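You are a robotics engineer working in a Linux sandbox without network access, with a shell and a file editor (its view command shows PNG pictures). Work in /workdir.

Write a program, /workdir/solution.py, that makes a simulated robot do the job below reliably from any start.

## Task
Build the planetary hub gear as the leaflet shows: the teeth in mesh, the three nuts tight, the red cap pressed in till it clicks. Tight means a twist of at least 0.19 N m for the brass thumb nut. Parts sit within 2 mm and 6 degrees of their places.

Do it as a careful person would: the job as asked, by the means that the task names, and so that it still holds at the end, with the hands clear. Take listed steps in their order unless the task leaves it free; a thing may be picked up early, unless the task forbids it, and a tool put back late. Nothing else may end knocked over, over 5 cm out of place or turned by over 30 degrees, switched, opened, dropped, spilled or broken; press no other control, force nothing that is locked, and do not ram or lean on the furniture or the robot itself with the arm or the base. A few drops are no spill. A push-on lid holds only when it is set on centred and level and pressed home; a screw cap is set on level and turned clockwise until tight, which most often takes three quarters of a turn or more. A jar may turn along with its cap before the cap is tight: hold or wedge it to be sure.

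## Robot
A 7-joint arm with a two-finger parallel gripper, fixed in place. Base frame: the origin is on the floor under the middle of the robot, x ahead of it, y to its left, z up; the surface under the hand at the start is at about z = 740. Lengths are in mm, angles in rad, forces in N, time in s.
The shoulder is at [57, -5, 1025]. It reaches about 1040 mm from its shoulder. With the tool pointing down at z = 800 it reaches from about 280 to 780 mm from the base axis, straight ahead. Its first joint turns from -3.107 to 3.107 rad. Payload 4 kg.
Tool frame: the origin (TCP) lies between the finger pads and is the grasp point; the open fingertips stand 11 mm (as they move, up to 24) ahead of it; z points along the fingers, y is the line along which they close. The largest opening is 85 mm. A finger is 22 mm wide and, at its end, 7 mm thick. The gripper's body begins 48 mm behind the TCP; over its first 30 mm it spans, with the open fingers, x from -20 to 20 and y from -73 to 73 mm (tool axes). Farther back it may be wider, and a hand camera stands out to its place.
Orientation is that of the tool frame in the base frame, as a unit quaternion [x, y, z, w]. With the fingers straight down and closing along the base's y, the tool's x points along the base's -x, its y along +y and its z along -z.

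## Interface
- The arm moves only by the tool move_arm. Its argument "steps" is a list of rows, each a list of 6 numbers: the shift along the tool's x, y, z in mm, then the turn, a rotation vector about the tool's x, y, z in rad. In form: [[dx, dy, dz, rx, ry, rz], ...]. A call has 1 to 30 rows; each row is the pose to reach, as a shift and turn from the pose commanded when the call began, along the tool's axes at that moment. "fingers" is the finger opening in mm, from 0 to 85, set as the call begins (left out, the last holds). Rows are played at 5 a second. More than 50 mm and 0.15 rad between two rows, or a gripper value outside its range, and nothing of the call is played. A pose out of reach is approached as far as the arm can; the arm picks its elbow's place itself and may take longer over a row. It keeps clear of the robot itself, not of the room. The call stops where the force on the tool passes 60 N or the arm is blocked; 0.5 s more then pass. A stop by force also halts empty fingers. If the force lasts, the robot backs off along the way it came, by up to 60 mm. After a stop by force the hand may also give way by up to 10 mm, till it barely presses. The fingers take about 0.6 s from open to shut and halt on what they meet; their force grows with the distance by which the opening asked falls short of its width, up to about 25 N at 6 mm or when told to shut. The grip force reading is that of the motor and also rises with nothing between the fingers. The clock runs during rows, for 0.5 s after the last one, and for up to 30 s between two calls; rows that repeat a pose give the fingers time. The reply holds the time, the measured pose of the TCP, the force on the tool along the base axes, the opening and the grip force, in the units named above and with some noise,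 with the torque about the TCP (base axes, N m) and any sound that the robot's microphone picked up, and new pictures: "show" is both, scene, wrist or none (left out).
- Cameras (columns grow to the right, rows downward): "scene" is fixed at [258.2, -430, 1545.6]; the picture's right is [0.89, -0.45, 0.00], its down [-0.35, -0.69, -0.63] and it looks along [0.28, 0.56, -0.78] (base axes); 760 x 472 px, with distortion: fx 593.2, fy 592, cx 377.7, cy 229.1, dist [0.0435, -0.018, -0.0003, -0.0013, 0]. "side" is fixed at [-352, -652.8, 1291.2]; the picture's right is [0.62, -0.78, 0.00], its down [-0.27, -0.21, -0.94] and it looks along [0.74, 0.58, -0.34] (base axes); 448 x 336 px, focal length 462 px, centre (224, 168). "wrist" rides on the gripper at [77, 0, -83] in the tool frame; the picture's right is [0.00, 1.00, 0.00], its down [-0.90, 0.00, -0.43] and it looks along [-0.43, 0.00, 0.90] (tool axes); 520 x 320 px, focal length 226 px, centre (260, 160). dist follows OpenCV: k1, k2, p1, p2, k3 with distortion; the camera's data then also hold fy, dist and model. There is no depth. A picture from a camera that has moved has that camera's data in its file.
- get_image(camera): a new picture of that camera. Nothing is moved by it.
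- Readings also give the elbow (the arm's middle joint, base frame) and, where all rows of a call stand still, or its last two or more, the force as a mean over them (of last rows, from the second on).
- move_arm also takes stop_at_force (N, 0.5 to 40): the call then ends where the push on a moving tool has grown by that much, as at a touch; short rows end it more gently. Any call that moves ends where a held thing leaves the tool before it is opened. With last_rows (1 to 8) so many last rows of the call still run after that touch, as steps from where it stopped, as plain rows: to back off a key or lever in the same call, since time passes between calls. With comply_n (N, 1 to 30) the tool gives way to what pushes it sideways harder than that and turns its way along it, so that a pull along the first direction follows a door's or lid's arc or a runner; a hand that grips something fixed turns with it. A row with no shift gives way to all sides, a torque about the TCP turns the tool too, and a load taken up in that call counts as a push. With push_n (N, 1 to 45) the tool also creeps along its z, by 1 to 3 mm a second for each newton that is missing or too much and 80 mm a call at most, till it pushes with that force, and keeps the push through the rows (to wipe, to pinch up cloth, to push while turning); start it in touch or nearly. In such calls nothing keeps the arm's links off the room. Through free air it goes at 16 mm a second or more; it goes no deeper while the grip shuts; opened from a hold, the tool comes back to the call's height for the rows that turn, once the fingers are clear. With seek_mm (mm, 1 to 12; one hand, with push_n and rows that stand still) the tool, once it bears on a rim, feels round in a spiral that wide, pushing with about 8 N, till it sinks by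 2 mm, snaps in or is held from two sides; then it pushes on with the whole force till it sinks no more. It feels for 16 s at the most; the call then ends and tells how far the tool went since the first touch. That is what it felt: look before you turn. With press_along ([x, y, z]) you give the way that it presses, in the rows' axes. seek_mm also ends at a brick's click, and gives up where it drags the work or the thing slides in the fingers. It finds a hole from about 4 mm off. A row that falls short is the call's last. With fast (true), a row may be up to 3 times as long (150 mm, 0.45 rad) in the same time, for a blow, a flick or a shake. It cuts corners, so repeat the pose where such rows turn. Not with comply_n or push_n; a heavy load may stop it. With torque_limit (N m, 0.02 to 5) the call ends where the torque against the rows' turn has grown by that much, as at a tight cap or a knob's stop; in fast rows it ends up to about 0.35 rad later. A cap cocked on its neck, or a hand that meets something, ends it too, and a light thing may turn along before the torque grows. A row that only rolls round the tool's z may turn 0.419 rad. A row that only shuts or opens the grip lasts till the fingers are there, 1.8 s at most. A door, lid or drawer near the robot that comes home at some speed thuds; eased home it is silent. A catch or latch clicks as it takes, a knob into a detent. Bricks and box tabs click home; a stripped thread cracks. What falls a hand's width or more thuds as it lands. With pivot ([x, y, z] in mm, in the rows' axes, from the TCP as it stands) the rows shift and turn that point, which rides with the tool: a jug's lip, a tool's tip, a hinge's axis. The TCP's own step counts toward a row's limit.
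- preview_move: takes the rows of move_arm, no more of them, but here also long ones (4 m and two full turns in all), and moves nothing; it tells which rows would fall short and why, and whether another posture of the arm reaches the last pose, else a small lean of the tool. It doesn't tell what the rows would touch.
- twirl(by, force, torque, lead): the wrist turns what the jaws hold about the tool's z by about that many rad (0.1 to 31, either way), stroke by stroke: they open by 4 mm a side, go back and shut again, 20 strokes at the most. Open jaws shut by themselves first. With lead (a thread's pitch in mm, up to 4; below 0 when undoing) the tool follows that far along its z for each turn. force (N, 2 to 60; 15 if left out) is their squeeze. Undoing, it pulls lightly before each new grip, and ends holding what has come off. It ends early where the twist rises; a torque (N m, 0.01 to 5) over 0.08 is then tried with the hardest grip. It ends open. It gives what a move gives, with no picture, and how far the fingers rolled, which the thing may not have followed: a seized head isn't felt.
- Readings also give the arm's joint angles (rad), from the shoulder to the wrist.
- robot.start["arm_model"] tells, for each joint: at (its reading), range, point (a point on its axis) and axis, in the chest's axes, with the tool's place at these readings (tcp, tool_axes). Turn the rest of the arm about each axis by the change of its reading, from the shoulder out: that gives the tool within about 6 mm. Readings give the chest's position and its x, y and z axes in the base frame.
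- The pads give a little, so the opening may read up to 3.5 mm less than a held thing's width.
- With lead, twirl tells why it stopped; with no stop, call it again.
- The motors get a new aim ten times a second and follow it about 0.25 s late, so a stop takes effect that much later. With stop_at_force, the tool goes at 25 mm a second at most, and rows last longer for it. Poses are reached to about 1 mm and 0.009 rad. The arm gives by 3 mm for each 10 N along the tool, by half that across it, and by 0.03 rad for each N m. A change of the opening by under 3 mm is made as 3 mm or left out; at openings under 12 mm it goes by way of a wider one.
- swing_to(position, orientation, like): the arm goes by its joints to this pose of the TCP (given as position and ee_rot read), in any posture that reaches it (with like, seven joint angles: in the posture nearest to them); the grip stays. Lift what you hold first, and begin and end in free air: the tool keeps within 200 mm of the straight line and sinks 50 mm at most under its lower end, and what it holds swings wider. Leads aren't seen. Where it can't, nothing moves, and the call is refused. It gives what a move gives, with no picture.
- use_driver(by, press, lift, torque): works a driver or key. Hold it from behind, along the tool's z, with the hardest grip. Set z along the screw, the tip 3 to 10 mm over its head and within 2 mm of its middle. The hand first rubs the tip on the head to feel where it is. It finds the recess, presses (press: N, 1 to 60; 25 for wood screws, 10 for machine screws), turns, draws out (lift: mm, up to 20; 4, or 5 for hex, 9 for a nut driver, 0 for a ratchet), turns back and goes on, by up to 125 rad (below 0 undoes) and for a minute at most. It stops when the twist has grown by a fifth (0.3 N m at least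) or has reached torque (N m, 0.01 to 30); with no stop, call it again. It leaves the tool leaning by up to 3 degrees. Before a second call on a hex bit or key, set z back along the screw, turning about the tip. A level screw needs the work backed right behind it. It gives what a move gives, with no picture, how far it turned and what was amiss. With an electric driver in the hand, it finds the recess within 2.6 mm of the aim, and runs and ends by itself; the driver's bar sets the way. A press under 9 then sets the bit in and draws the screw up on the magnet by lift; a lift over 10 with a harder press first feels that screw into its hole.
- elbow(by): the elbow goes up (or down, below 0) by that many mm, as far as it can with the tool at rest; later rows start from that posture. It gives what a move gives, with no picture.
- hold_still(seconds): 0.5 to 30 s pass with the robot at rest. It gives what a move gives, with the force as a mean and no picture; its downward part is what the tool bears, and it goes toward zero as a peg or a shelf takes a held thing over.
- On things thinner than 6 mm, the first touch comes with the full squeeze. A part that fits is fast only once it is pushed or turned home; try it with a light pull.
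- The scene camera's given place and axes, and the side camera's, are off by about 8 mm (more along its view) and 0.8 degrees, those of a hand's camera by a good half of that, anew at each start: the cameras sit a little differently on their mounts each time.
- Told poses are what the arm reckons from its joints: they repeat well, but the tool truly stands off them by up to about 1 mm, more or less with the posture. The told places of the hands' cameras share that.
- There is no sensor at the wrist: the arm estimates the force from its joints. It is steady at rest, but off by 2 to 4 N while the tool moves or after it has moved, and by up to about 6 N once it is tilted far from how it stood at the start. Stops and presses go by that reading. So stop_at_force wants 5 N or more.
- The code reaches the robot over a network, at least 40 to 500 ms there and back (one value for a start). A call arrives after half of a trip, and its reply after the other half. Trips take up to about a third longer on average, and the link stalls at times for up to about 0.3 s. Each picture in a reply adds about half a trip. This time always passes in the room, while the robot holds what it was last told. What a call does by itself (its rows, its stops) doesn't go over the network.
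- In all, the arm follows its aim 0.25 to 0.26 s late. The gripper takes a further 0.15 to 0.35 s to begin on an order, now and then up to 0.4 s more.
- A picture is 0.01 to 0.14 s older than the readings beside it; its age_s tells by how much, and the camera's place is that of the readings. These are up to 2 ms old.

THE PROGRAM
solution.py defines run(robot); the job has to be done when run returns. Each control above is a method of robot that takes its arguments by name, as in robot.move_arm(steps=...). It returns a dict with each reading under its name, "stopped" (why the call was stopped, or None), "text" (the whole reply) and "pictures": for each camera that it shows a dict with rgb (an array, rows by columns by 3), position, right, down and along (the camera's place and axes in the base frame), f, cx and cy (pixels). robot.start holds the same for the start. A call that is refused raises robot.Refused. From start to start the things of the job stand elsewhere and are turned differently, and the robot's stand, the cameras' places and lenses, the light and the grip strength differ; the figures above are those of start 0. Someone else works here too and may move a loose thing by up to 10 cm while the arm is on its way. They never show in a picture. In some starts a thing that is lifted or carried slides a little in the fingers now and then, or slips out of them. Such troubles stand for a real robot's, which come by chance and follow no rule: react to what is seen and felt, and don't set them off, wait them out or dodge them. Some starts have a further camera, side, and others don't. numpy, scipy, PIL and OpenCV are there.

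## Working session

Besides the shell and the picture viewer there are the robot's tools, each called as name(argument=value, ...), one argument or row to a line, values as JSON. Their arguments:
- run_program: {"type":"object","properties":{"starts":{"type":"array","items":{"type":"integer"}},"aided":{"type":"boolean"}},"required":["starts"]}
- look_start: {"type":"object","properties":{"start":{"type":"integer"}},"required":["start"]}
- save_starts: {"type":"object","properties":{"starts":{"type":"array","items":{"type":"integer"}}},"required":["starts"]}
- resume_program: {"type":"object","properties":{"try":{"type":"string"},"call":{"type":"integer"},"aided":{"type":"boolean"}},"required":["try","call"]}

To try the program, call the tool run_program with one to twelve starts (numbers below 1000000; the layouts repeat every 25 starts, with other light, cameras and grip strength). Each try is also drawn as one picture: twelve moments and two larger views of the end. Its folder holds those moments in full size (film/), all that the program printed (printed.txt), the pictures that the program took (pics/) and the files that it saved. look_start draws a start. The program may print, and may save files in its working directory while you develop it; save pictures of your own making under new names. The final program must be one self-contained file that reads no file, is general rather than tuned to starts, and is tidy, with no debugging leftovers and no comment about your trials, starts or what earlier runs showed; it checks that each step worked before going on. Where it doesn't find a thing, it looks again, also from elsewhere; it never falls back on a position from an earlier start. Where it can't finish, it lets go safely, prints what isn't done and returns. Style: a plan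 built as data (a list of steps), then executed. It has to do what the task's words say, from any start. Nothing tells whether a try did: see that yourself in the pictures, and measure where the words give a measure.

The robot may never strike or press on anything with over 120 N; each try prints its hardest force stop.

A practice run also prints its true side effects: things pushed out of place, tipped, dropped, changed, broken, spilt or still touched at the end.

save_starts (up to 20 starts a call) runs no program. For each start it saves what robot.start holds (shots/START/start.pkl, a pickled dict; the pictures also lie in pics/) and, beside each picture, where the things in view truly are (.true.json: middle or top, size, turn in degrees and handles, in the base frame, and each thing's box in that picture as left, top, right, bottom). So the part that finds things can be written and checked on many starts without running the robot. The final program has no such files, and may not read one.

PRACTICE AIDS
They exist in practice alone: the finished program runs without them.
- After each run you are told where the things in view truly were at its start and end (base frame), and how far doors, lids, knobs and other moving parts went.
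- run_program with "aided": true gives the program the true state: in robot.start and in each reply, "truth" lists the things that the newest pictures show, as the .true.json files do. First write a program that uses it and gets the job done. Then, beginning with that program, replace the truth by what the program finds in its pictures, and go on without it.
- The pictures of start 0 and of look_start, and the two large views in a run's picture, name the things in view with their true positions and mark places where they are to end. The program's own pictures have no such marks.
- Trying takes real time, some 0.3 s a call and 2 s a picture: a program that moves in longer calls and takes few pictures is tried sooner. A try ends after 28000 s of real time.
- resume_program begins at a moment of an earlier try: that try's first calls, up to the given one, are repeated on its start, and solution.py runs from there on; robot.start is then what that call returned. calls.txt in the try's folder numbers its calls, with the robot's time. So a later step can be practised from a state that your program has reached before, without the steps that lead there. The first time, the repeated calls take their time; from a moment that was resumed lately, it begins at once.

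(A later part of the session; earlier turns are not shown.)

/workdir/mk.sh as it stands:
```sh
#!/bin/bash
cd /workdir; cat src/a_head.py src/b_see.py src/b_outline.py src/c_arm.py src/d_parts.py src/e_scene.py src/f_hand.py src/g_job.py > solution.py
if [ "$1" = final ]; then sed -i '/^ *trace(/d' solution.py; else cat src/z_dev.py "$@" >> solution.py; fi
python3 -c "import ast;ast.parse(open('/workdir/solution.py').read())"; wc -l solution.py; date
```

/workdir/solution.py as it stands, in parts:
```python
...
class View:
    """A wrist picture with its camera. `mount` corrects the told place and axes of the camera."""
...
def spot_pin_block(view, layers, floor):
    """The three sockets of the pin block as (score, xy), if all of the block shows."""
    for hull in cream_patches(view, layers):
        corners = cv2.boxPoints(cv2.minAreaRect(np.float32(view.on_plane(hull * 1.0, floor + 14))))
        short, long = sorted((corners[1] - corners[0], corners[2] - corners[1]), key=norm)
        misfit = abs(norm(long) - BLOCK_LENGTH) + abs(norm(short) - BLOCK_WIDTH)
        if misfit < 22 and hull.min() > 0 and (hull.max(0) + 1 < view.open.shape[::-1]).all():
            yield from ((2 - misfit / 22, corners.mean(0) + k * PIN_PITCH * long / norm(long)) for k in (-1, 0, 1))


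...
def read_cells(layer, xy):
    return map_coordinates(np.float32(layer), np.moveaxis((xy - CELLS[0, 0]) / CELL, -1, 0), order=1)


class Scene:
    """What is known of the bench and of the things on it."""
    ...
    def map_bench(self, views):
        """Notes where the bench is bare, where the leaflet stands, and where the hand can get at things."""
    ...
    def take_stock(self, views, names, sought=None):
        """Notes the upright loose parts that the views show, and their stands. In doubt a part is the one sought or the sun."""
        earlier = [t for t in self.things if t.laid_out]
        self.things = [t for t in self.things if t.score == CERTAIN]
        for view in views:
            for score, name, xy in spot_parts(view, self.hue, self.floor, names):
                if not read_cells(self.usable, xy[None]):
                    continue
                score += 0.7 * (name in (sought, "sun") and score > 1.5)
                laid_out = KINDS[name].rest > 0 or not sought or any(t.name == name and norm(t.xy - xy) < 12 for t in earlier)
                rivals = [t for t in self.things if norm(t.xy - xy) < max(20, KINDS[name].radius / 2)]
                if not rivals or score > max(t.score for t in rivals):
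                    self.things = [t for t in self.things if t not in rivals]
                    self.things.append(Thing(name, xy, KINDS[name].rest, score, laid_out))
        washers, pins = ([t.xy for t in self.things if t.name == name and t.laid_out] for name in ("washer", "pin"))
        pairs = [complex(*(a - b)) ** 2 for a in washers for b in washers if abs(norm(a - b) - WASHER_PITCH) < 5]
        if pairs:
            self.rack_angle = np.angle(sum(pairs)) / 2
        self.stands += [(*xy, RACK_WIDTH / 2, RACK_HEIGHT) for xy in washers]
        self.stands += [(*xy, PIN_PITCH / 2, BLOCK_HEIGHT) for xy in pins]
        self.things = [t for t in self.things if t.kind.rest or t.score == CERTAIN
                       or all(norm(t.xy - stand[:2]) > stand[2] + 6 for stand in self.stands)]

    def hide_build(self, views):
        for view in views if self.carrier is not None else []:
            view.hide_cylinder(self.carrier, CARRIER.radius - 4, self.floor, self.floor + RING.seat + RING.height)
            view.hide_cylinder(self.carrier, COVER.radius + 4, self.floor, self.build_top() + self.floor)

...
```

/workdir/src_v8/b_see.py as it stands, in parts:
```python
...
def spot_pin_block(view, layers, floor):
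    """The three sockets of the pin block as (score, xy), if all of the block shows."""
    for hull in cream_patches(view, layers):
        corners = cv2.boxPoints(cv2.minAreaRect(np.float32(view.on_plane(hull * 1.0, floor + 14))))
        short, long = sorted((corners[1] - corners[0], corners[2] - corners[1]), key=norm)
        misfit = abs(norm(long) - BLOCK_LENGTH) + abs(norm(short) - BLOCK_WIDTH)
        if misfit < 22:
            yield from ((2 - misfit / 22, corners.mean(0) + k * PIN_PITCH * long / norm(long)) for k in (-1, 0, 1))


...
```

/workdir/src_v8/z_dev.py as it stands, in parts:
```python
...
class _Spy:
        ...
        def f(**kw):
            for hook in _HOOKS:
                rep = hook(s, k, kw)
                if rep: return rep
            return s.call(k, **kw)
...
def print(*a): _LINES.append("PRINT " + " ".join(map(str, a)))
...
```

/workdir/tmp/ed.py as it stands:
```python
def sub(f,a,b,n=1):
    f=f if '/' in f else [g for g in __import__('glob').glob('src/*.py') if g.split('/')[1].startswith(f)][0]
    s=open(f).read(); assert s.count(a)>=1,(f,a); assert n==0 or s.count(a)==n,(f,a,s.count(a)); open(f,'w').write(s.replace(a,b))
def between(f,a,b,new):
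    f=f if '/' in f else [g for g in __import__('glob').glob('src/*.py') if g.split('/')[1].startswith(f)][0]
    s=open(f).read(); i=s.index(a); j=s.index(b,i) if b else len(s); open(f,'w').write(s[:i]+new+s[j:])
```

```bash
cd /workdir && PYTHONPATH=$PYTHONPATH:tmp python3 - <<'E'
from ed import sub
sub('b_see','''        if misfit < 22 and hull.min() > 0 and (hull.max(0) + 1 < view.open.shape[::-1]).all():
''','''        if misfit < 22:
''')
sub('e_','''                if not read_cells(self.usable, xy[None]):
                    continue
''','''                # A corner of the leaflet can pass for the pin block, but its sockets then fall on bare bench.
                if not read_cells(self.usable & ~self.bare if name == "pin" else self.usable, xy[None]):
                    continue
''')
E
./mk.sh final; cat > tmp/stockall.py <<'E'
import sys,json,glob,os,numpy as np,cv2
sys.path.insert(0,'/workdir')
import solution as S
from PIL import Image
from collections import Counter
from multiprocessing import Pool
def load(f,rgb=True):
    d=json.load(open(f.replace('.png','.json')))
    if rgb: d['rgb']=np.array(Image.open(f).convert('RGB'))
    return d
WANT=dict(ring=1,pin=3,washer=4,planet=3,sun=1,cover=1,nut=3,cap=1)
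def one(run):
    fs=sorted(glob.glob(run+'/pics/*_wrist.png'))[1:10]
    if len(fs)<9 or any(abs(load(f,0)['position'][2]-1070)>15 for f in fs): return None
    sc=S.Scene(); views=[S.View(load(f),np.zeros(6)) for f in fs]
    sc.map_bench(views); sc.take_stock(views,['carrier'])
    sc.carrier=np.r_[max(sc.things,key=lambda t:t.score).xy,0.]; sc.things=[]
    sc.hide_build(views); sc.map_bench(views); sc.take_stock(views,list(WANT))
    c=Counter(t.name for t in sc.things)
    return os.path.basename(run),{k:[f"{t.score:.1f}@{t.xy[0]:.0f},{t.xy[1]:.0f}" for t in sc.things if t.name==k] for k in WANT if c[k]!=WANT[k]}
runs=[r for r in sorted(glob.glob('/workdir/runs/0[23]*_start*')) if int(os.path.basename(r)[:3])>=int(sys.argv[1])]
with Pool(2) as p: R=[r for r in p.map(one,runs) if r]
print(len(R))
for n,d in R:
    if d: print(n,d)
E
time OMP_NUM_THREADS=1 python3 tmp/stockall.py 24
```

```text
1918 solution.py
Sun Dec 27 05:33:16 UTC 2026
90
024_start101 {'washer': ['2.0@527,-4', '2.0@526,88', '1.4@526,-25', '2.4@526,43', '2.1@527,-49']}
024_start108 {'washer': ['1.9@544,-6', '2.1@560,84', '1.9@551,39', '1.5@528,9', '1.4@567,127']}
024_start109 {'sun': ['1.3@524,-26', '2.4@653,-236']}
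024_start115 {'washer': ['1.8@557,117', '2.1@559,-24', '2.0@556,24', '2.0@551,60', '1.3@556,91']}
024_start119 {'washer': ['2.2@506,-48', '2.2@507,-94', '2.1@510,-186', '2.0@508,-140', '1.7@514,-75']}
026_start109 {'sun': ['1.3@524,-26', '2.4@654,-236']}
026_start117 {'washer': ['2.0@494,-59', '1.9@509,-103', '2.0@478,-13', '1.9@521,-143', '1.4@499,-85']}
027_start125 {'washer': ['2.2@547,-58', '2.0@536,-148', '2.1@556,-7', '1.8@545,-97', '1.4@545,-34']}
027_start127 {'washer': ['1.3@221,-435', '1.8@612,14', '1.8@604,-35', '1.7@589,-126', '1.7@596,-81'], 'nut': ['2.4@526,-71', '2.6@517,-137']}
027_start130 {'nut': ['1.9@740,-166', '2.2@617,-117']}
027_start132 {'washer': ['1.5@214,-406', '1.3@227,-431', '1.9@550,70', '1.7@549,115', '2.4@554,208', '1.8@554,165']}
027_start134 {'planet': ['2.1@345,-113', '1.9@334,-21', '2.0@385,93', '1.5@647,-241'], 'sun': []}
027_start135 {'washer': ['2.3@505,-18', '2.2@496,27', '2.1@513,-62', '2.1@522,-107', '1.3@534,-65']}
028_start144 {'washer': ['2.1@500,-93', '2.1@500,-48', '1.9@502,-185', '2.0@508,-135', '1.6@502,-70']}
028_start151 {'washer': ['2.1@525,-49', '2.1@525,-5', '2.0@524,86', '1.4@519,66', '2.3@527,43']}
028_start152 {'pin': ['1.8@513,315', '1.8@535,353', '1.8@556,392', '1.1@501,335']}
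030_start167 {'ring': ['1.4@516,133', '2.1@709,382'], 'washer': ['2.1@494,-53', '2.1@509,-96', '2.1@482,-11', '2.0@528,-142', '1.3@518,-115']}
030_start168 {'planet': ['2.1@529,-161', '2.0@601,166', '2.1@723,-111', '1.3@1060,-84']}
030_start169 {'washer': ['2.2@508,-54', '2.2@509,-101', '2.0@510,-148', '2.0@509,-191', '2.1@489,-92']}
030_start177 {'pin': ['1.5@516,313', '1.5@537,352', '1.5@558,390', '1.1@502,334'], 'nut': ['1.9@525,-82', '1.9@517,-147']}
030_start179 {'washer': ['2.0@528,64', '1.9@523,109', '2.2@537,25', '2.1@518,166', '1.9@509,88']}
031_start183 {'sun': ['2.5@655,-185', '2.2@751,206'], 'nut': ['2.4@445,228', '2.1@848,-163']}
031_start189 {'planet': ['2.1@449,159', '2.1@595,111', '1.2@1060,-6', '1.2@1060,34', '1.2@1057,-83', '2.1@667,116']}
031_start191 {'sun': ['1.3@548,13', '2.4@877,-194']}
031_start21 {'washer': ['1.8@206,-432', '2.0@594,-60', '2.0@595,-15', '2.1@591,84', '2.1@589,40'], 'sun': ['2.7@441,49', '1.3@556,96'], 'nut': ['2.5@640,-119', '2.6@697,296', '2.5@773,244', '2.5@657,-132'], 'cap': ['2.0@735,4', '2.0@752,-7']}
031_start23 {'planet': ['2.2@449,259', '1.9@570,447', '1.9@759,311', '1.1@593,393', '1.3@1054,79', '1.2@1055,39', '1.2@1057,13']}
031_start24 {'planet': ['2.1@366,198', '2.2@543,-36', '2.1@453,340', '1.4@599,395']}
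032_start300 {'sun': ['2.3@456,-43', '1.2@559,29']}
032_start301 {'pin': ['1.9@543,472', '1.9@554,430', '1.9@565,387', '1.5@558,453', '1.5@569,410', '1.5@579,368'], 'washer': ['1.9@522,-44', '2.0@526,40', '2.0@526,85', '1.9@526,-5', '1.3@539,-30', '1.6@526,106', '1.5@526,63'], 'planet': ['2.0@597,39', '2.0@759,-25', '2.0@659,-22', '1.9@589,69', '1.4@720,219'], 'nut': ['2.3@485,223', '2.3@421,136', '2.2@423,-17', '2.1@497,203']}
032_start302 {'sun': ['1.2@564,-45', '1.3@586,49', '2.4@716,174']}
032_start305 {'nut': ['2.2@729,-172', '2.4@624,-128']}
032_start309 {'sun': ['1.2@524,-24', '2.3@651,-240']}
032_start310 {'washer': ['2.1@501,-16', '2.0@493,28', '1.9@517,-104', '1.9@509,-60', '1.5@521,-83']}
real	3m40.163s
user	6m30.383s
sys	0m19.667s
```

```bash
cd /workdir && grep -h stock runs/027_start130/trace.txt | tr ' ' '\n' | grep -E "nut|^\[" | tr '\n' ' '; echo; grep -h stock runs/030_start177/trace.txt | tr ' ' '\n' | grep -E "nut|^\[" | tr '\n' ' '; echo; grep -h stock runs/030_start180/trace.txt | tr ' ' '\n' | grep -E "nut|^\[" | tr '\n' ' '; echo;  grep -h stock runs/027_start127/trace.txt | tr ' ' '\n' | grep -E "nut|^\[" | tr '\n' ' '; echo; grep -h stock runs/032_start305/trace.txt | tr ' ' '\n' | grep -E "nut|^\[" | tr '\n' ' '
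```

```text
[21] [38] nut2.0@737,-169 nut2.2@620,-124 [447] nut2.8@615,-253 
[21] [38] nut2.0@523,-76 nut1.9@515,-139 [470] nut2.5@624,-229 
[21] [38] nut2.3@736,-168 nut2.2@615,-253 nut2.6@619,-124 
[21] [38] nut2.4@521,-75 nut2.7@515,-139 nut1.5@705,175 [540] [644] nut3.2@685,-299 
[21] [38] nut2.1@736,-170 nut2.4@619,-126 
```

```bash
cd /workdir && ./mk.sh && python3 tmp/mock.py 0 13 2>&1 | tail -4 | cut -c1-200; ./mk.sh final && python3 tmp/unused.py; grep -n "trace\|_keep" solution.py; diff solution_final_v8.py solution.py; rm -rf src_v9; cp -r src src_v9; cp solution.py solution_final_v9.py
```

```text
2009 solution.py
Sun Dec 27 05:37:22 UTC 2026
[742] TROUBLE the nut does not take on its thread
[775] TROUBLE the nut does not take on its thread
[808] TROUBLE the nut does not take on its thread
[841] TROUBLE the nut does not take on its thread
1918 solution.py
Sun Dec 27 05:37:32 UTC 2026
def run
785a786
> LEAFLET_CELLS = (21, 49)    # the least that the leaflet covers, along x and y
870c871,875
<         leaflet &= ~bare
---
>         self.bare = bare
>         # Whatever its colour, the leaflet covers more of the bench than any part, and bare bench lies before it.
>         wide = cv2.blur(np.float32(self.bench_top() & ~bare), LEAFLET_CELLS[::-1]) > 0.9
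>         leaflet |= cv2.dilate(np.uint8(wide), np.ones(LEAFLET_CELLS)) > 0
>         leaflet &= ~bare & (CELL * np.cumsum(bare, 0) > 150)
874c879
<         self.bare, self.leaflet = bare, columns[::4, ::4][(leaflet & (behind < 140))[::4, ::4]]
---
>         self.leaflet = columns[::4, ::4][(leaflet & (behind < 140))[::4, ::4]]
883c888,889
<                 if not read_cells(self.usable, xy[None]):
---
>                 # A corner of the leaflet can pass for the pin block, but its sockets then fall on bare bench.
>                 if not read_cells(self.usable & ~self.bare if name == "pin" else self.usable, xy[None]):
```

run_program(
  starts=[191,45,46,47,48,49,182,184,186,188,190,192],
  aided=false,
)

```text
start 191: the program ran to its end; ended at 1254 s after 561 calls; force stops 0; side effects: none; picture: runs/033_start191/film.png
truly, at the start (base frame, mm): planet carrier middle [543.0, 114.0, 768.0], turned -162.0 degrees; black ring gear middle [444.0, 450.0, 749.0], turned 9.0 degrees; planet pin middle [628.0, 370.0, 766.0], turned -106.0 degrees; planet gear middle [720.0, 37.0, 752.0], turned -16.0 degrees; planet pin middle [616.0, 327.0, 766.0], turned -106.0 degrees; planet gear middle [489.0, -154.0, 752.0], turned 65.0 degrees; planet pin middle [604.0, 285.0, 766.0], turned -106.0 degrees; planet gear middle [642.0, -190.0, 752.0], turned -2.0 degrees; bronze thrust washer middle [575.0, -14.0, 756.0], turned -90.0 degrees; bronze thrust washer middle [575.0, -60.0, 756.0], turned -90.0 degrees; bronze thrust washer middle [575.0, -106.0, 756.0], turned -90.0 degrees; bronze thrust washer middle [575.0, -152.0, 756.0], turned -90.0 degrees; sun gear middle [875.0, -200.0, 752.0], turned -97.0 degrees; blue carrier cover middle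 [774.0, 433.0, 749.0], turned -15.0 degrees; brass thumb nut middle [790.0, 18.0, 751.0], turned -104.0 degrees; brass thumb nut middle [780.0, -233.0, 751.0], turned -22.0 degrees
truly, at the end (base frame, mm): planet carrier middle [543.0, 114.0, 768.0], turned -162.0 degrees; black ring gear middle [543.0, 113.0, 761.0], turned -27.0 degrees; planet pin middle [554.0, 82.0, 765.0], turned -126.0 degrees; planet gear middle [554.0, 82.0, 769.0], turned -7.0 degrees; planet pin middle [510.0, 121.0, 765.0], turned -143.0 degrees; planet gear middle [565.0, 139.0, 769.0], turned 88.0 degrees; planet pin middle [566.0, 139.0, 765.0], turned -121.0 degrees; planet gear middle [510.0, 121.0, 769.0], turned 18.0 degrees; bronze thrust washer middle [510.0, 121.0, 756.0], turned -32.0 degrees; bronze thrust washer middle [565.0, 139.0, 756.0], turned -114.0 degrees; bronze thrust washer middle [543.0, 114.0, 756.0], turned -79.0 degrees; bronze thrust washer middle [554.0, 82.0, 756.0], turned -79.0 degrees; sun gear middle [543.0, 114.0, 769.0], turned -62.0 degrees; blue carrier cover middle [543.0, 115.0, 791.0], turned -42.0 degrees; brass thumb nut middle [531.0, 149.0, 799.0], turned -116.0 degrees; brass thumb nut middle [579.0, 106.0, 799.0], turned -22.0 degrees
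While trying to start nut 1 on its stud: a move ended early (stopped in row 5: the held thing left the tool; the commanded pose is now the measured one)
While trying to press the cap in: a move ended early (stopped in row 11: the held thing left the tool; the commanded pose is now the measured one)
The hub gear is built.

start 45: the program ran to its end; ended at 1496 s after 584 calls; force stops 0; side effects: none; picture: runs/033_start45/film.png
truly, at the start (base frame, mm): planet carrier middle [659.0, 27.0, 768.0], turned -72.0 degrees; black ring gear middle [715.0, 280.0, 749.0], turned -176.0 degrees; planet pin middle [409.0, 218.0, 766.0], turned -87.0 degrees; planet gear middle [770.0, -121.0, 752.0], turned -87.0 degrees; planet pin middle [411.0, 174.0, 766.0], turned -87.0 degrees; planet gear middle [624.0, -106.0, 752.0], turned 34.0 degrees; planet pin middle [414.0, 130.0, 766.0], turned -87.0 degrees; planet gear middle [631.0, -276.0, 752.0], turned 53.0 degrees; bronze thrust washer middle [513.0, -11.0, 756.0], turned -97.0 degrees; bronze thrust washer middle [508.0, -57.0, 756.0], turned -97.0 degrees; bronze thrust washer middle [503.0, -103.0, 756.0], turned -97.0 degrees; bronze thrust washer middle [497.0, -149.0, 756.0], turned -97.0 degrees; sun gear middle [616.0, -193.0, 752.0], turned -149.0 degrees; blue carrier cover middle [587.0, 462.0, 749.0], turned 177.0 degrees; brass thumb nut middle [794.0, -15.0, 751.0], turned 164.0 degrees; brass thumb nut middle [533.0, 176.0, 751.0], turned 75.0 degrees
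truly, at the end (base frame, mm): planet carrier middle [658.0, 27.0, 768.0], turned -73.0 degrees; black ring gear middle [658.0, 27.0, 761.0], turned -179.0 degrees; planet gear middle [633.0, 50.0, 769.0], turned -87.0 degrees; planet pin middle [634.0, 50.0, 765.0], turned -84.0 degrees; planet gear middle [691.0, 37.0, 769.0], turned 33.0 degrees; planet pin middle [651.0, -6.0, 765.0], turned -106.0 degrees; planet gear middle [651.0, -6.0, 769.0], turned 80.0 degrees; sun gear middle [658.0, 27.0, 769.0], turned -151.0 degrees; blue carrier cover middle [659.0, 27.0, 791.0], turned 167.0 degrees; brass thumb nut middle [623.0, 16.0, 799.0], turned 137.0 degrees; brass thumb nut middle [667.0, 63.0, 799.0], turned 31.0 degrees; brass thumb nut middle [685.0, 2.0, 799.0], turned 16.0 degrees; red hub cap middle [659.0, 27.0, 803.0], turned -19.0 degrees; washer board middle [505.0, -80.0, 747.0], turned -97.0 degrees; pin block middle [411.0, 174.0, 749.0], turned -86.0 degrees; hub gear leaflet middle [927.0, 120.0, 873.0], turned -90.0 degrees
While trying to mesh the sun with the planets: a move ended early (stopped in row 3: the held thing left the tool; the commanded pose is now the measured one)
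While trying to mesh the sun with the planets: a move ended early (stopped in row 4: the held thing left the tool; the commanded pose is now the measured one)
The hub gear is built.

start 46: the program ran to its end; ended at 1218 s after 541 calls; force stops 0; side effects: none; picture: runs/033_start46/film.png
truly, at the start (base frame, mm): planet carrier middle [567.0, 210.0, 768.0], turned 77.0 degrees; black ring gear middle [815.0, 549.0, 749.0], turned 175.0 degrees; planet pin middle [567.0, 454.0, 766.0], turned -83.0 degrees; planet gear middle [777.0, 301.0, 752.0], turned 59.0 degrees; planet pin middle [573.0, 411.0, 766.0], turned -83.0 degrees; planet gear middle [668.0, 45.0, 752.0], turned 112.0 degrees; planet pin middle [579.0, 367.0, 766.0], turned -83.0 degrees; planet gear middle [712.0, -76.0, 752.0], turned 152.0 degrees; bronze thrust washer middle [594.0, 75.0, 756.0], turned -92.0 degrees; bronze thrust washer middle [593.0, 29.0, 756.0], turned -92.0 degrees; bronze thrust washer middle [591.0, -17.0, 756.0], turned -92.0 degrees; bronze thrust washer middle [590.0, -63.0, 756.0], turned -92.0 degrees; sun gear middle [455.0, 39.0, 752.0], turned 61.0 degrees; blue carrier cover middle [445.0, 547.0, 749.0], turned 78.0 degrees; brass thumb nut middle [774.0, 240.0, 751.0], turned 147.0 degrees; brass thumb nut middle [693.0, 292.0, 751.0], turned -97.0 degrees
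truly, at the end (base frame, mm): planet carrier middle [567.0, 210.0, 768.0], turned 78.0 degrees; black ring gear middle [567.0, 210.0, 761.0], turned -155.0 degrees; planet pin middle [590.0, 235.0, 765.0], turned -100.0 degrees; planet gear middle [578.0, 178.0, 769.0], turned 66.0 degrees; planet pin middle [535.0, 218.0, 765.0], turned -98.0 degrees; planet gear middle [534.0, 218.0, 769.0], turned 140.0 degrees; planet pin middle [578.0, 178.0, 765.0], turned -94.0 degrees; planet gear middle [590.0, 235.0, 769.0], turned -150.0 degrees; bronze thrust washer middle [535.0, 218.0, 756.0], turned -35.0 degrees; bronze thrust washer middle [590.0, 236.0, 756.0], turned -66.0 degrees; bronze thrust washer middle [567.0, 211.0, 756.0], turned -69.0 degrees; bronze thrust washer middle [577.0, 178.0, 756.0], turned -69.0 degrees; sun gear middle [568.0, 210.0, 769.0], turned 83.0 degrees; blue carrier cover middle [568.0, 211.0, 791.0], turned 78.0 degrees; brass thumb nut middle [604.0, 202.0, 799.0], turned 125.0 degrees; brass thumb nut middle [556.0, 246.0, 799.0], turned -127.0 degrees
While trying to mesh the sun with the planets: the fingers missed the sun
The hub gear is built.

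start 47: the program ran to its end; ended at 1257 s after 531 calls; force stops 0; side effects: none; picture: runs/033_start47/film.png
truly, at the start (base frame, mm): planet carrier middle [600.0, 337.0, 768.0], turned -90.0 degrees; black ring gear middle [699.0, 508.0, 749.0], turned -80.0 degrees; planet pin middle [416.0, 482.0, 766.0], turned -65.0 degrees; planet gear middle [374.0, 205.0, 752.0], turned -33.0 degrees; planet pin middle [435.0, 443.0, 766.0], turned -65.0 degrees; planet gear middle [594.0, 208.0, 752.0], turned -15.0 degrees; planet pin middle [454.0, 403.0, 766.0], turned -65.0 degrees; planet gear middle [452.0, 125.0, 752.0], turned -108.0 degrees; bronze thrust washer middle [525.0, 186.0, 756.0], turned -90.0 degrees; bronze thrust washer middle [525.0, 140.0, 756.0], turned -90.0 degrees; bronze thrust washer middle [525.0, 94.0, 756.0], turned -90.0 degrees; bronze thrust washer middle [525.0, 48.0, 756.0], turned -90.0 degrees; sun gear middle [888.0, 17.0, 752.0], turned 26.0 degrees; blue carrier cover middle [539.0, 668.0, 749.0], turned -30.0 degrees; brass thumb nut middle [663.0, -17.0, 751.0], turned -23.0 degrees; brass thumb nut middle [449.0, 283.0, 751.0], turned -132.0 degrees
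truly, at the end (base frame, mm): planet carrier middle [600.0, 337.0, 768.0], turned -90.0 degrees; black ring gear middle [601.0, 337.0, 761.0], turned -28.0 degrees; planet gear middle [583.0, 308.0, 769.0], turned -42.0 degrees; planet gear middle [584.0, 366.0, 769.0], turned 5.0 degrees; planet pin middle [583.0, 308.0, 765.0], turned -78.0 degrees; planet gear middle [634.0, 337.0, 769.0], turned -90.0 degrees; sun gear middle [600.0, 337.0, 769.0], turned 52.0 degrees; blue carrier cover middle [601.0, 337.0, 791.0], turned -90.0 degrees; brass thumb nut middle [618.0, 304.0, 799.0], turned -19.0 degrees; brass thumb nut middle [619.0, 369.0, 799.0], turned -159.0 degrees; brass thumb nut middle [563.0, 337.0, 799.0], turned 80.0 degrees; red hub cap middle [601.0, 337.0, 803.0], turned -50.0 degrees; washer board middle [525.0, 117.0, 747.0], turned -90.0 degrees; pin block middle [435.0, 442.0, 749.0], turned -65.0 degrees
The hub gear is built.

start 48: the program ran to its end; ended at 1272 s after 536 calls; force stops 0; side effects: none; picture: runs/033_start48/film.png
truly, at the start (base frame, mm): planet carrier middle [591.0, 322.0, 768.0], turned -86.0 degrees; black ring gear middle [718.0, 511.0, 749.0], turned -73.0 degrees; planet pin middle [394.0, 408.0, 766.0], turned -90.0 degrees; planet gear middle [769.0, 304.0, 752.0], turned -142.0 degrees; planet pin middle [394.0, 364.0, 766.0], turned -90.0 degrees; planet gear middle [579.0, 446.0, 752.0], turned -179.0 degrees; planet pin middle [394.0, 320.0, 766.0], turned -90.0 degrees; planet gear middle [455.0, 260.0, 752.0], turned -92.0 degrees; bronze thrust washer middle [475.0, 177.0, 756.0], turned -71.0 degrees; bronze thrust washer middle [490.0, 134.0, 756.0], turned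 -71.0 degrees; bronze thrust washer middle [505.0, 90.0, 756.0], turned -71.0 degrees; bronze thrust washer middle [520.0, 47.0, 756.0], turned -71.0 degrees; sun gear middle [739.0, 46.0, 752.0], turned -82.0 degrees; blue carrier cover middle [603.0, 712.0, 749.0], turned 140.0 degrees; brass thumb nut middle [632.0, -21.0, 751.0], turned 54.0 degrees; brass thumb nut middle [775.0, 239.0, 751.0], turned -108.0 degrees
truly, at the end (base frame, mm): planet carrier middle [591.0, 321.0, 768.0], turned -86.0 degrees; black ring gear middle [591.0, 321.0, 761.0], turned -135.0 degrees; planet pin middle [577.0, 291.0, 765.0], turned -107.0 degrees; planet gear middle [572.0, 349.0, 769.0], turned -133.0 degrees; planet gear middle [576.0, 291.0, 769.0], turned 178.0 degrees; planet gear middle [625.0, 324.0, 769.0], turned -85.0 degrees; sun gear middle [591.0, 321.0, 769.0], turned -64.0 degrees; blue carrier cover middle [592.0, 321.0, 791.0], turned 154.0 degrees; brass thumb nut middle [554.0, 319.0, 799.0], turned 53.0 degrees; brass thumb nut middle [612.0, 291.0, 799.0], turned -133.0 degrees; brass thumb nut middle [608.0, 354.0, 799.0], turned -43.0 degrees; red hub cap middle [592.0, 321.0, 803.0], turned 10.0 degrees; pin block middle [394.0, 364.0, 749.0], turned -90.0 degrees; washer board middle [497.0, 112.0, 747.0], turned -71.0 degrees
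The hub gear is built.

start 49: the program ran to its end; ended at 1364 s after 554 calls; force stops 0; side effects: none; picture: runs/033_start49/film.png
truly, at the start (base frame, mm): planet carrier middle [594.0, 328.0, 768.0], turned -12.0 degrees; black ring gear middle [669.0, 599.0, 749.0], turned -9.0 degrees; planet pin middle [461.0, 529.0, 766.0], turned -89.0 degrees; planet gear middle [460.0, 339.0, 752.0], turned 97.0 degrees; planet pin middle [462.0, 485.0, 766.0], turned -89.0 degrees; planet gear middle [372.0, 196.0, 752.0], turned 105.0 degrees; planet pin middle [463.0, 441.0, 766.0], turned -89.0 degrees; planet gear middle [551.0, -32.0, 752.0], turned 6.0 degrees; bronze thrust washer middle [515.0, 197.0, 756.0], turned -83.0 degrees; bronze thrust washer middle [521.0, 151.0, 756.0], turned -83.0 degrees; bronze thrust washer middle [526.0, 106.0, 756.0], turned -83.0 degrees; bronze thrust washer middle [532.0, 60.0, 756.0], turned -83.0 degrees; sun gear middle [488.0, -33.0, 752.0], turned -5.0 degrees; blue carrier cover middle [377.0, 652.0, 749.0], turned 131.0 degrees; brass thumb nut middle [786.0, 1.0, 751.0], turned -154.0 degrees; brass thumb nut middle [760.0, 259.0, 751.0], turned -63.0 degrees
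truly, at the end (base frame, mm): planet carrier middle [594.0, 329.0, 768.0], turned -12.0 degrees; black ring gear middle [595.0, 329.0, 761.0], turned -9.0 degrees; planet gear middle [602.0, 362.0, 769.0], turned 87.0 degrees; planet pin middle [562.0, 319.0, 765.0], turned -105.0 degrees; planet gear middle [562.0, 319.0, 769.0], turned 112.0 degrees; planet pin middle [619.0, 306.0, 765.0], turned -101.0 degrees; planet gear middle [619.0, 306.0, 769.0], turned 41.0 degrees; bronze thrust washer middle [562.0, 319.0, 756.0], turned -48.0 degrees; bronze thrust washer middle [594.0, 329.0, 756.0], turned -47.0 degrees; bronze thrust washer middle [619.0, 306.0, 756.0], turned -59.0 degrees; sun gear middle [594.0, 329.0, 769.0], turned 33.0 degrees; blue carrier cover middle [594.0, 329.0, 791.0], turned 108.0 degrees; brass thumb nut middle [567.0, 354.0, 799.0], turned -142.0 degrees; brass thumb nut middle [586.0, 293.0, 799.0], turned -65.0 degrees; brass thumb nut middle [629.0, 340.0, 799.0], turned 93.0 degrees; red hub cap middle [594.0, 329.0, 803.0], turned 91.0 degrees
While trying to start nut 2 on its stud: the nut slipped in the fingers
The hub gear is built.

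start 182: the program ran to its end; ended at 1333 s after 564 calls; force stops 0; side effects: none; picture: runs/033_start182/film.png
truly, at the start (base frame, mm): planet carrier middle [663.0, 339.0, 768.0], turned -90.0 degrees; black ring gear middle [730.0, 518.0, 749.0], turned 105.0 degrees; planet pin middle [540.0, 562.0, 766.0], turned -78.0 degrees; planet gear middle [672.0, 1.0, 752.0], turned -81.0 degrees; planet pin middle [550.0, 519.0, 766.0], turned -78.0 degrees; planet gear middle [791.0, 173.0, 752.0], turned 29.0 degrees; planet pin middle [559.0, 476.0, 766.0], turned -78.0 degrees; planet gear middle [683.0, 220.0, 752.0], turned 80.0 degrees; bronze thrust washer middle [554.0, 211.0, 756.0], turned -90.0 degrees; bronze thrust washer middle [554.0, 165.0, 756.0], turned -90.0 degrees; bronze thrust washer middle [554.0, 119.0, 756.0], turned -90.0 degrees; bronze thrust washer middle [554.0, 73.0, 756.0], turned -90.0 degrees; sun gear middle [784.0, 2.0, 752.0], turned -135.0 degrees; blue carrier cover middle [554.0, 684.0, 749.0], turned 66.0 degrees; brass thumb nut middle [472.0, 359.0, 751.0], turned -175.0 degrees; brass thumb nut middle [526.0, 396.0, 751.0], turned -55.0 degrees
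truly, at the end (base frame, mm): planet carrier middle [644.0, 327.0, 768.0], turned -93.0 degrees; black ring gear middle [644.0, 328.0, 761.0], turned 47.0 degrees; planet gear middle [628.0, 357.0, 769.0], turned -44.0 degrees; planet gear middle [626.0, 299.0, 769.0], turned 27.0 degrees; planet gear middle [678.0, 326.0, 769.0], turned 77.0 degrees; sun gear middle [644.0, 327.0, 769.0], turned -100.0 degrees; blue carrier cover middle [644.0, 328.0, 791.0], turned 27.0 degrees; brass thumb nut middle [607.0, 329.0, 799.0], turned 150.0 degrees; brass thumb nut middle [664.0, 358.0, 799.0], turned -90.0 degrees; brass thumb nut middle [661.0, 294.0, 799.0], turned 21.0 degrees; red hub cap middle [644.0, 328.0, 803.0], turned 133.0 degrees; washer board middle [554.0, 142.0, 747.0], turned -90.0 degrees; pin block middle [549.0, 519.0, 749.0], turned -78.0 degrees
While trying to put the cover on: the fingers missed the cover
The hub gear is built.

start 184: the program ran to its end; ended at 1226 s after 503 calls; force stops 0; side effects: none; picture: runs/033_start184/film.png
truly, at the start (base frame, mm): planet carrier middle [575.0, 103.0, 768.0], turned -87.0 degrees; black ring gear middle [717.0, 341.0, 749.0], turned 159.0 degrees; planet pin middle [587.0, 320.0, 766.0], turned -102.0 degrees; planet gear middle [387.0, 90.0, 752.0], turned 168.0 degrees; planet pin middle [577.0, 277.0, 766.0], turned -102.0 degrees; planet gear middle [347.0, -107.0, 752.0], turned 111.0 degrees; planet pin middle [568.0, 234.0, 766.0], turned -102.0 degrees; planet gear middle [335.0, -17.0, 752.0], turned -180.0 degrees; bronze thrust washer middle [547.0, -50.0, 756.0], turned -86.0 degrees; bronze thrust washer middle [550.0, -95.0, 756.0], turned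 -86.0 degrees; bronze thrust washer middle [554.0, -141.0, 756.0], turned -86.0 degrees; bronze thrust washer middle [557.0, -187.0, 756.0], turned -86.0 degrees; sun gear middle [653.0, -239.0, 752.0], turned 100.0 degrees; blue carrier cover middle [665.0, 550.0, 749.0], turned 49.0 degrees; brass thumb nut middle [721.0, 82.0, 751.0], turned -130.0 degrees; brass thumb nut middle [768.0, -94.0, 751.0], turned 19.0 degrees
truly, at the end (base frame, mm): planet carrier middle [574.0, 104.0, 768.0], turned -87.0 degrees; black ring gear middle [573.0, 105.0, 761.0], turned 158.0 degrees; planet pin middle [559.0, 74.0, 765.0], turned -122.0 degrees; planet gear middle [607.0, 107.0, 769.0], turned 162.0 degrees; planet pin middle [555.0, 133.0, 765.0], turned -120.0 degrees; planet gear middle [555.0, 133.0, 769.0], turned 139.0 degrees; planet pin middle [608.0, 106.0, 765.0], turned -116.0 degrees; planet gear middle [559.0, 74.0, 769.0], turned -55.0 degrees; sun gear middle [574.0, 104.0, 769.0], turned 136.0 degrees; blue carrier cover middle [574.0, 105.0, 791.0], turned 33.0 degrees; brass thumb nut middle [594.0, 73.0, 799.0], turned -177.0 degrees; brass thumb nut middle [537.0, 102.0, 799.0], turned 128.0 degrees; brass thumb nut middle [591.0, 137.0, 799.0], turned 158.0 degrees; red hub cap middle [574.0, 105.0, 803.0], turned -35.0 degrees; pin block middle [577.0, 277.0, 749.0], turned -102.0 degrees; washer board middle [552.0, -118.0, 747.0], turned -86.0 degrees
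The hub gear is built.

start 186: the program ran to its end; ended at 1538 s after 616 calls; force stops 0; side effects: none; picture: runs/033_start186/film.png
truly, at the start (base frame, mm): planet carrier middle [544.0, 213.0, 768.0], turned 175.0 degrees; black ring gear middle [711.0, 424.0, 749.0], turned -30.0 degrees; planet pin middle [444.0, 408.0, 766.0], turned -57.0 degrees; planet gear middle [631.0, 60.0, 752.0], turned -100.0 degrees; planet pin middle [468.0, 371.0, 766.0], turned -57.0 degrees; planet gear middle [497.0, -212.0, 752.0], turned 170.0 degrees; planet pin middle [492.0, 334.0, 766.0], turned -57.0 degrees; planet gear middle [582.0, -120.0, 752.0], turned 85.0 degrees; bronze thrust washer middle [536.0, 86.0, 756.0], turned -85.0 degrees; bronze thrust washer middle [540.0, 40.0, 756.0], turned -85.0 degrees; bronze thrust washer middle [544.0, -6.0, 756.0], turned -85.0 degrees; bronze thrust washer middle [549.0, -52.0, 756.0], turned -85.0 degrees; sun gear middle [877.0, -78.0, 752.0], turned 69.0 degrees; blue carrier cover middle [574.0, 622.0, 749.0], turned -107.0 degrees; brass thumb nut middle [382.0, 99.0, 751.0], turned -34.0 degrees; brass thumb nut middle [654.0, 147.0, 751.0], turned 17.0 degrees
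truly, at the end (base frame, mm): planet carrier middle [543.0, 213.0, 768.0], turned 175.0 degrees; black ring gear middle [544.0, 212.0, 761.0], turned -64.0 degrees; planet pin middle [574.0, 227.0, 765.0], turned -81.0 degrees; planet gear middle [541.0, 178.0, 769.0], turned 3.0 degrees; planet pin middle [516.0, 232.0, 765.0], turned -77.0 degrees; planet gear middle [574.0, 227.0, 769.0], turned -142.0 degrees; planet pin middle [461.0, 102.0, 745.0], turned -62.0 degrees; planet gear middle [516.0, 232.0, 769.0], turned 124.0 degrees; sun gear middle [543.0, 213.0, 769.0], turned 52.0 degrees; blue carrier cover middle [544.0, 213.0, 791.0], turned 175.0 degrees; brass thumb nut middle [510.0, 197.0, 799.0], turned -59.0 degrees; brass thumb nut middle [574.0, 191.0, 799.0], turned -7.0 degrees; brass thumb nut middle [547.0, 249.0, 799.0], turned 17.0 degrees; red hub cap middle [544.0, 213.0, 803.0], turned -38.0 degrees; pin block middle [467.0, 370.0, 749.0], turned -57.0 degrees; washer board middle [542.0, 17.0, 747.0], turned -85.0 degrees
While trying to mesh planet 3 with the ring: the planet slipped in the fingers
The hub gear is built.

start 188: the program ran to its end; ended at 1240 s after 557 calls; force stops 0; side effects: none; picture: runs/033_start188/film.png
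truly, at the start (base frame, mm): planet carrier middle [730.0, 192.0, 768.0], turned -10.0 degrees; black ring gear middle [793.0, 444.0, 749.0], turned 161.0 degrees; planet pin middle [437.0, 284.0, 766.0], turned -68.0 degrees; planet gear middle [520.0, 91.0, 752.0], turned -148.0 degrees; planet pin middle [454.0, 243.0, 766.0], turned -68.0 degrees; planet gear middle [547.0, -288.0, 752.0], turned 103.0 degrees; planet pin middle [470.0, 203.0, 766.0], turned -68.0 degrees; planet gear middle [687.0, -187.0, 752.0], turned 38.0 degrees; bronze thrust washer middle [725.0, 44.0, 756.0], turned -116.0 degrees; bronze thrust washer middle [705.0, 3.0, 756.0], turned -116.0 degrees; bronze thrust washer middle [685.0, -38.0, 756.0], turned -116.0 degrees; bronze thrust washer middle [665.0, -80.0, 756.0], turned -116.0 degrees; sun gear middle [728.0, -273.0, 752.0], turned -11.0 degrees; blue carrier cover middle [421.0, 452.0, 749.0], turned 76.0 degrees; brass thumb nut middle [446.0, 23.0, 751.0], turned -76.0 degrees; brass thumb nut middle [582.0, 139.0, 751.0], turned -144.0 degrees
truly, at the end (base frame, mm): planet carrier middle [699.0, 182.0, 768.0], turned -12.0 degrees; black ring gear middle [699.0, 182.0, 761.0], turned 171.0 degrees; planet gear middle [667.0, 171.0, 769.0], turned -156.0 degrees; planet gear middle [706.0, 215.0, 769.0], turned 156.0 degrees; planet gear middle [725.0, 160.0, 769.0], turned 62.0 degrees; sun gear middle [699.0, 182.0, 769.0], turned 11.0 degrees; blue carrier cover middle [700.0, 182.0, 791.0], turned -11.0 degrees; brass thumb nut middle [692.0, 146.0, 799.0], turned -96.0 degrees; brass thumb nut middle [672.0, 206.0, 799.0], turned -171.0 degrees; brass thumb nut middle [734.0, 194.0, 799.0], turned -8.0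 degrees; red hub cap middle [700.0, 182.0, 803.0], turned -61.0 degrees; pin block middle [453.0, 243.0, 749.0], turned -68.0 degrees; washer board middle [695.0, -18.0, 747.0], turned -116.0 degrees
While trying to put the cover on: a move ended early (stopped in row 4: the held thing left the tool; the commanded pose is now the measured one)
The hub gear is built.

start 190: the program ran to its end; ended at 1421 s after 518 calls; force stops 0; side effects: none; picture: runs/033_start190/film.png
truly, at the start (base frame, mm): planet carrier middle [470.0, 220.0, 768.0], turned 170.0 degrees; black ring gear middle [688.0, 441.0, 749.0], turned 79.0 degrees; planet pin middle [540.0, 441.0, 766.0], turned -106.0 degrees; planet gear middle [612.0, 272.0, 752.0], turned -167.0 degrees; planet pin middle [528.0, 398.0, 766.0], turned -106.0 degrees; planet gear middle [612.0, -166.0, 752.0], turned 141.0 degrees; planet pin middle [516.0, 356.0, 766.0], turned -106.0 degrees; planet gear middle [334.0, -10.0, 752.0], turned -73.0 degrees; bronze thrust washer middle [551.0, 99.0, 756.0], turned -87.0 degrees; bronze thrust washer middle [554.0, 53.0, 756.0], turned -87.0 degrees; bronze thrust washer middle [556.0, 7.0, 756.0], turned -87.0 degrees; bronze thrust washer middle [558.0, -39.0, 756.0], turned -87.0 degrees; sun gear middle [699.0, 66.0, 752.0], turned 105.0 degrees; blue carrier cover middle [417.0, 500.0, 749.0], turned -76.0 degrees; brass thumb nut middle [774.0, 218.0, 751.0], turned 160.0 degrees; brass thumb nut middle [705.0, 175.0, 751.0], turned 136.0 degrees
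truly, at the end (base frame, mm): planet carrier middle [467.0, 221.0, 768.0], turned 170.0 degrees; black ring gear middle [467.0, 222.0, 761.0], turned 69.0 degrees; planet pin middle [461.0, 188.0, 765.0], turned -126.0 degrees; planet gear middle [461.0, 188.0, 769.0], turned -168.0 degrees; planet pin middle [441.0, 243.0, 765.0], turned -114.0 degrees; planet gear middle [499.0, 233.0, 769.0], turned 169.0 degrees; planet pin middle [499.0, 233.0, 765.0], turned -121.0 degrees; planet gear middle [441.0, 243.0, 769.0], turned 72.0 degrees; bronze thrust washer middle [461.0, 188.0, 756.0], turned -76.0 degrees; bronze thrust washer middle [441.0, 243.0, 756.0], turned -53.0 degrees; bronze thrust washer middle [467.0, 221.0, 756.0], turned -41.0 degrees; bronze thrust washer middle [498.0, 233.0, 756.0], turned -42.0 degrees; sun gear middle [467.0, 221.0, 769.0], turned 135.0 degrees; blue carrier cover middle [467.0, 222.0, 791.0], turned -70.0 degrees; brass thumb nut middle [432.0, 209.0, 799.0], turned 131.0 degrees; brass thumb nut middle [473.0, 258.0, 799.0], turned 127.0 degrees
The hub gear is built.

start 192: the program ran to its end; ended at 1363 s after 554 calls; force stops 0; side effects: none; picture: runs/033_start192/film.png
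truly, at the start (base frame, mm): planet carrier middle [605.0, 170.0, 768.0], turned -84.0 degrees; black ring gear middle [718.0, 380.0, 749.0], turned -95.0 degrees; planet pin middle [578.0, 386.0, 766.0], turned -115.0 degrees; planet gear middle [725.0, 268.0, 752.0], turned -90.0 degrees; planet pin middle [559.0, 346.0, 766.0], turned -115.0 degrees; planet gear middle [428.0, 132.0, 752.0], turned -85.0 degrees; planet pin middle [541.0, 306.0, 766.0], turned -115.0 degrees; planet gear middle [604.0, -151.0, 752.0], turned 169.0 degrees; bronze thrust washer middle [480.0, -11.0, 756.0], turned -71.0 degrees; bronze thrust washer middle [495.0, -54.0, 756.0], turned -71.0 degrees; bronze thrust washer middle [510.0, -98.0, 756.0], turned -71.0 degrees; bronze thrust washer middle [524.0, -142.0, 756.0], turned -71.0 degrees; sun gear middle [736.0, 95.0, 752.0], turned -145.0 degrees; blue carrier cover middle [661.0, 550.0, 749.0], turned 16.0 degrees; brass thumb nut middle [699.0, -53.0, 751.0], turned 49.0 degrees; brass thumb nut middle [746.0, -198.0, 751.0], turned -171.0 degrees
truly, at the end (base frame, mm): planet carrier middle [605.0, 171.0, 768.0], turned -85.0 degrees; black ring gear middle [605.0, 171.0, 761.0], turned -121.0 degrees; planet pin middle [591.0, 140.0, 765.0], turned -135.0 degrees; planet gear middle [638.0, 174.0, 769.0], turned -120.0 degrees; planet pin middle [586.0, 198.0, 765.0], turned -127.0 degrees; planet gear middle [586.0, 198.0, 769.0], turned -72.0 degrees; planet pin middle [639.0, 174.0, 765.0], turned -136.0 degrees; planet gear middle [591.0, 140.0, 769.0], turned -169.0 degrees; bronze thrust washer middle [591.0, 140.0, 756.0], turned -95.0 degrees; bronze thrust washer middle [605.0, 170.0, 756.0], turned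 -60.0 degrees; bronze thrust washer middle [585.0, 199.0, 756.0], turned -72.0 degrees; bronze thrust washer middle [638.0, 174.0, 756.0], turned -60.0 degrees; sun gear middle [605.0, 171.0, 769.0], turned -167.0 degrees; blue carrier cover middle [606.0, 171.0, 791.0], turned 35.0 degrees; brass thumb nut middle [620.0, 204.0, 799.0], turned 47.0 degrees; brass thumb nut middle [568.0, 167.0, 799.0], turned -165.0 degrees
The hub gear is built.
```

```bash
cd /workdir && python3 - <<'E'
from PIL import Image, ImageDraw
import glob,os,json
run='/workdir/runs/033_start186'
fs=sorted(glob.glob(run+'/pics/*_wrist.png'))
for f in fs:
    n=int(os.path.basename(f)[:3])
    if 235<n<420:
        d=json.load(open(f[:-3]+'json')); print(n,[round(x) for x in d['position']],end='; ')
E
sed -n '/^    def lower_in/,/^    def place_carrier/p' src/g_job.py
```

```text
239 [576, 252, 914]; 241 [545, 300, 929]; 243 [604, 239, 928]; 246 [608, 154, 928]; 248 [516, -224, 893]; 255 [603, 240, 931]; 263 [623, 246, 915]; 265 [545, 301, 929]; 267 [605, 240, 928]; 269 [609, 155, 929]; 271 [604, -126, 893]; 279 [544, 244, 930]; 287 [563, 254, 916]; 289 [545, 301, 928]; 291 [605, 239, 928]; 293 [610, 154, 928]; 295 [654, 62, 892]; 302 [569, 191, 931]; 325 [408, 222, 893]; 327 [433, 237, 918]; 329 [378, 296, 917]; 332 [446, 244, 917]; 334 [464, 162, 917]; 339 [346, 307, 1071]; 341 [439, 126, 1071]; 343 [480, 8, 1072]; 345 [613, -90, 1072]; 347 [575, 218, 1072]; 350 [399, 446, 1071]; 352 [504, 475, 1072]; 354 [666, 235, 1072]; 356 [707, -52, 1072]; 358 [770, 470, 946]; 360 [783, 387, 946]; 362 [781, 302, 946]; 365 [812, 36, 946]; 367 [840, -35, 946]; 369 [905, -118, 946]; 371 [800, 29, 947]; 373 [838, -42, 948]; 375 [910, -126, 947]; 379 [377, 505, 917]; 381 [458, 476, 917]; 383 [500, 402, 917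]; 385 [546, 300, 928]; 387 [605, 239, 928]; 389 [610, 154, 929]; 401 [427, 263, 893]; 408 [571, 191, 930]; 415 [588, 199, 916]; 418 [587, 230, 914];     def lower_in(self, xy, yaw, enter, seat, slack=1.5):
        """Takes the held part from above the height `enter`, where it meets the build, down to `seat`.

        Returns the height that it got to. The slack grows with each attempt, as it may have slid down in the fingers.
        """
        arm, kind = self.arm, self.held.thing.kind
        home = self.hold_pose(xy, seat, yaw)
        self.travel(home.shifted((enter + 11 - seat) * UP))
        for attempt in range(5):
            arm.feel(home.place[2] - 1.5, 7.0)
            self.check_hold()
            height = self.held_place(arm.pose.at_height(arm.place[2]))[1]
            trace("lowered", self.held.thing.name, round(height - seat, 2), (arm.place - home.place)[:2].round(2), arm.reply["contact_force"])
            if height < seat + slack + attempt:
                return height
            if attempt == 4 or height > enter + 3:
                break
            if kind in (PLANET, SUN) and height < enter - 6 and attempt > 0:
                arm.roll(np.pi / kind.teeth * attempt * (-1) ** attempt, step=0.03, push_n=5)
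                arm.ease_off(5)
            else:
                arm.seek(10, 2.5 + attempt)
        raise Trouble(f"the {self.held.thing.name} does not go home")

    def seen_in_place(self, name, index):
        kind, yaw = KINDS[name], self.arm.pose.yaw
        for back in (25, 55, 0):
            view = self.look_at_build(self.seat(name, index), yaw, back, [(name, index)])
            seat, base = self.seat(name, index), self.floor + kind.seat
            pose, share = kind.fit(view, seat, base, 3.0)
            trace("seat", name, index, (pose[:2] - seat).round(2), round(share, 2), round(kind.phase(view, pose, base)[1], 2))
            if share > 0.4 and norm(pose[:2] - seat) < 2.0 and kind.phase(view, pose, base)[1] > 0.55:
                return True
        return False

    def felt_in_place(self, name, index):
        """Whether a part's top is at its height: the ring's at three places, a planet's on both sides of its pin."""
        top, spots, gap = KINDS[name].seat + KINDS[name].height, [self.seat(name, index)], 14.0 * (name == "planet")
        if name == "ring":
            spots = [spots[0] + polar(57, bearing(self.carrier) + np.pi + k * THIRD) for k in range(3)]
        return all(abs(self.touch(xy, self.work_yaw(xy, top, gap), top, gap, 6.0) - top) < 1.3 for xy in spots)

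    def in_place(self, thing, index):
        """Checks whether a part that left the fingers sits in its place, and then counts it as built."""
        name = thing.name
        may_stand_high = name in ("ring", "pin") or (name != "washer" and thing.base > thing.kind.seat + 1.5)
        if self.seen_in_place(name, index) and (not may_stand_high or self.felt_in_place(name, index)):
            self.count_as_built(thing, index)
        return (name, index) in self.built

    def confirm(self, thing, index):
        if not self.in_place(thing, index):
            raise Trouble(f"the {thing.name} does not sit in its place")

    def left_near(self, name, index):
        """The part, if any, that left the fingers near its place."""
        seat = self.seat(name, index)
        return next((t for t in self.things if t.name == name and t.axis is None and norm(t.xy - seat) < 60), None)

    def fell_home(self, name, index):
        """Whether a part that only has to drop in has come to sit in its place."""
        thing = name not in ("carrier", "nut", "cap") and self.left_near(name, index)
        return thing and self.in_place(thing, index)

    def count_as_built(self, thing, index):
        self.things.remove(thing)
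        self.built.append((thing.name, index))

    # ------------------------------------------------------------ the steps

    def place_carrier(self, _):
```

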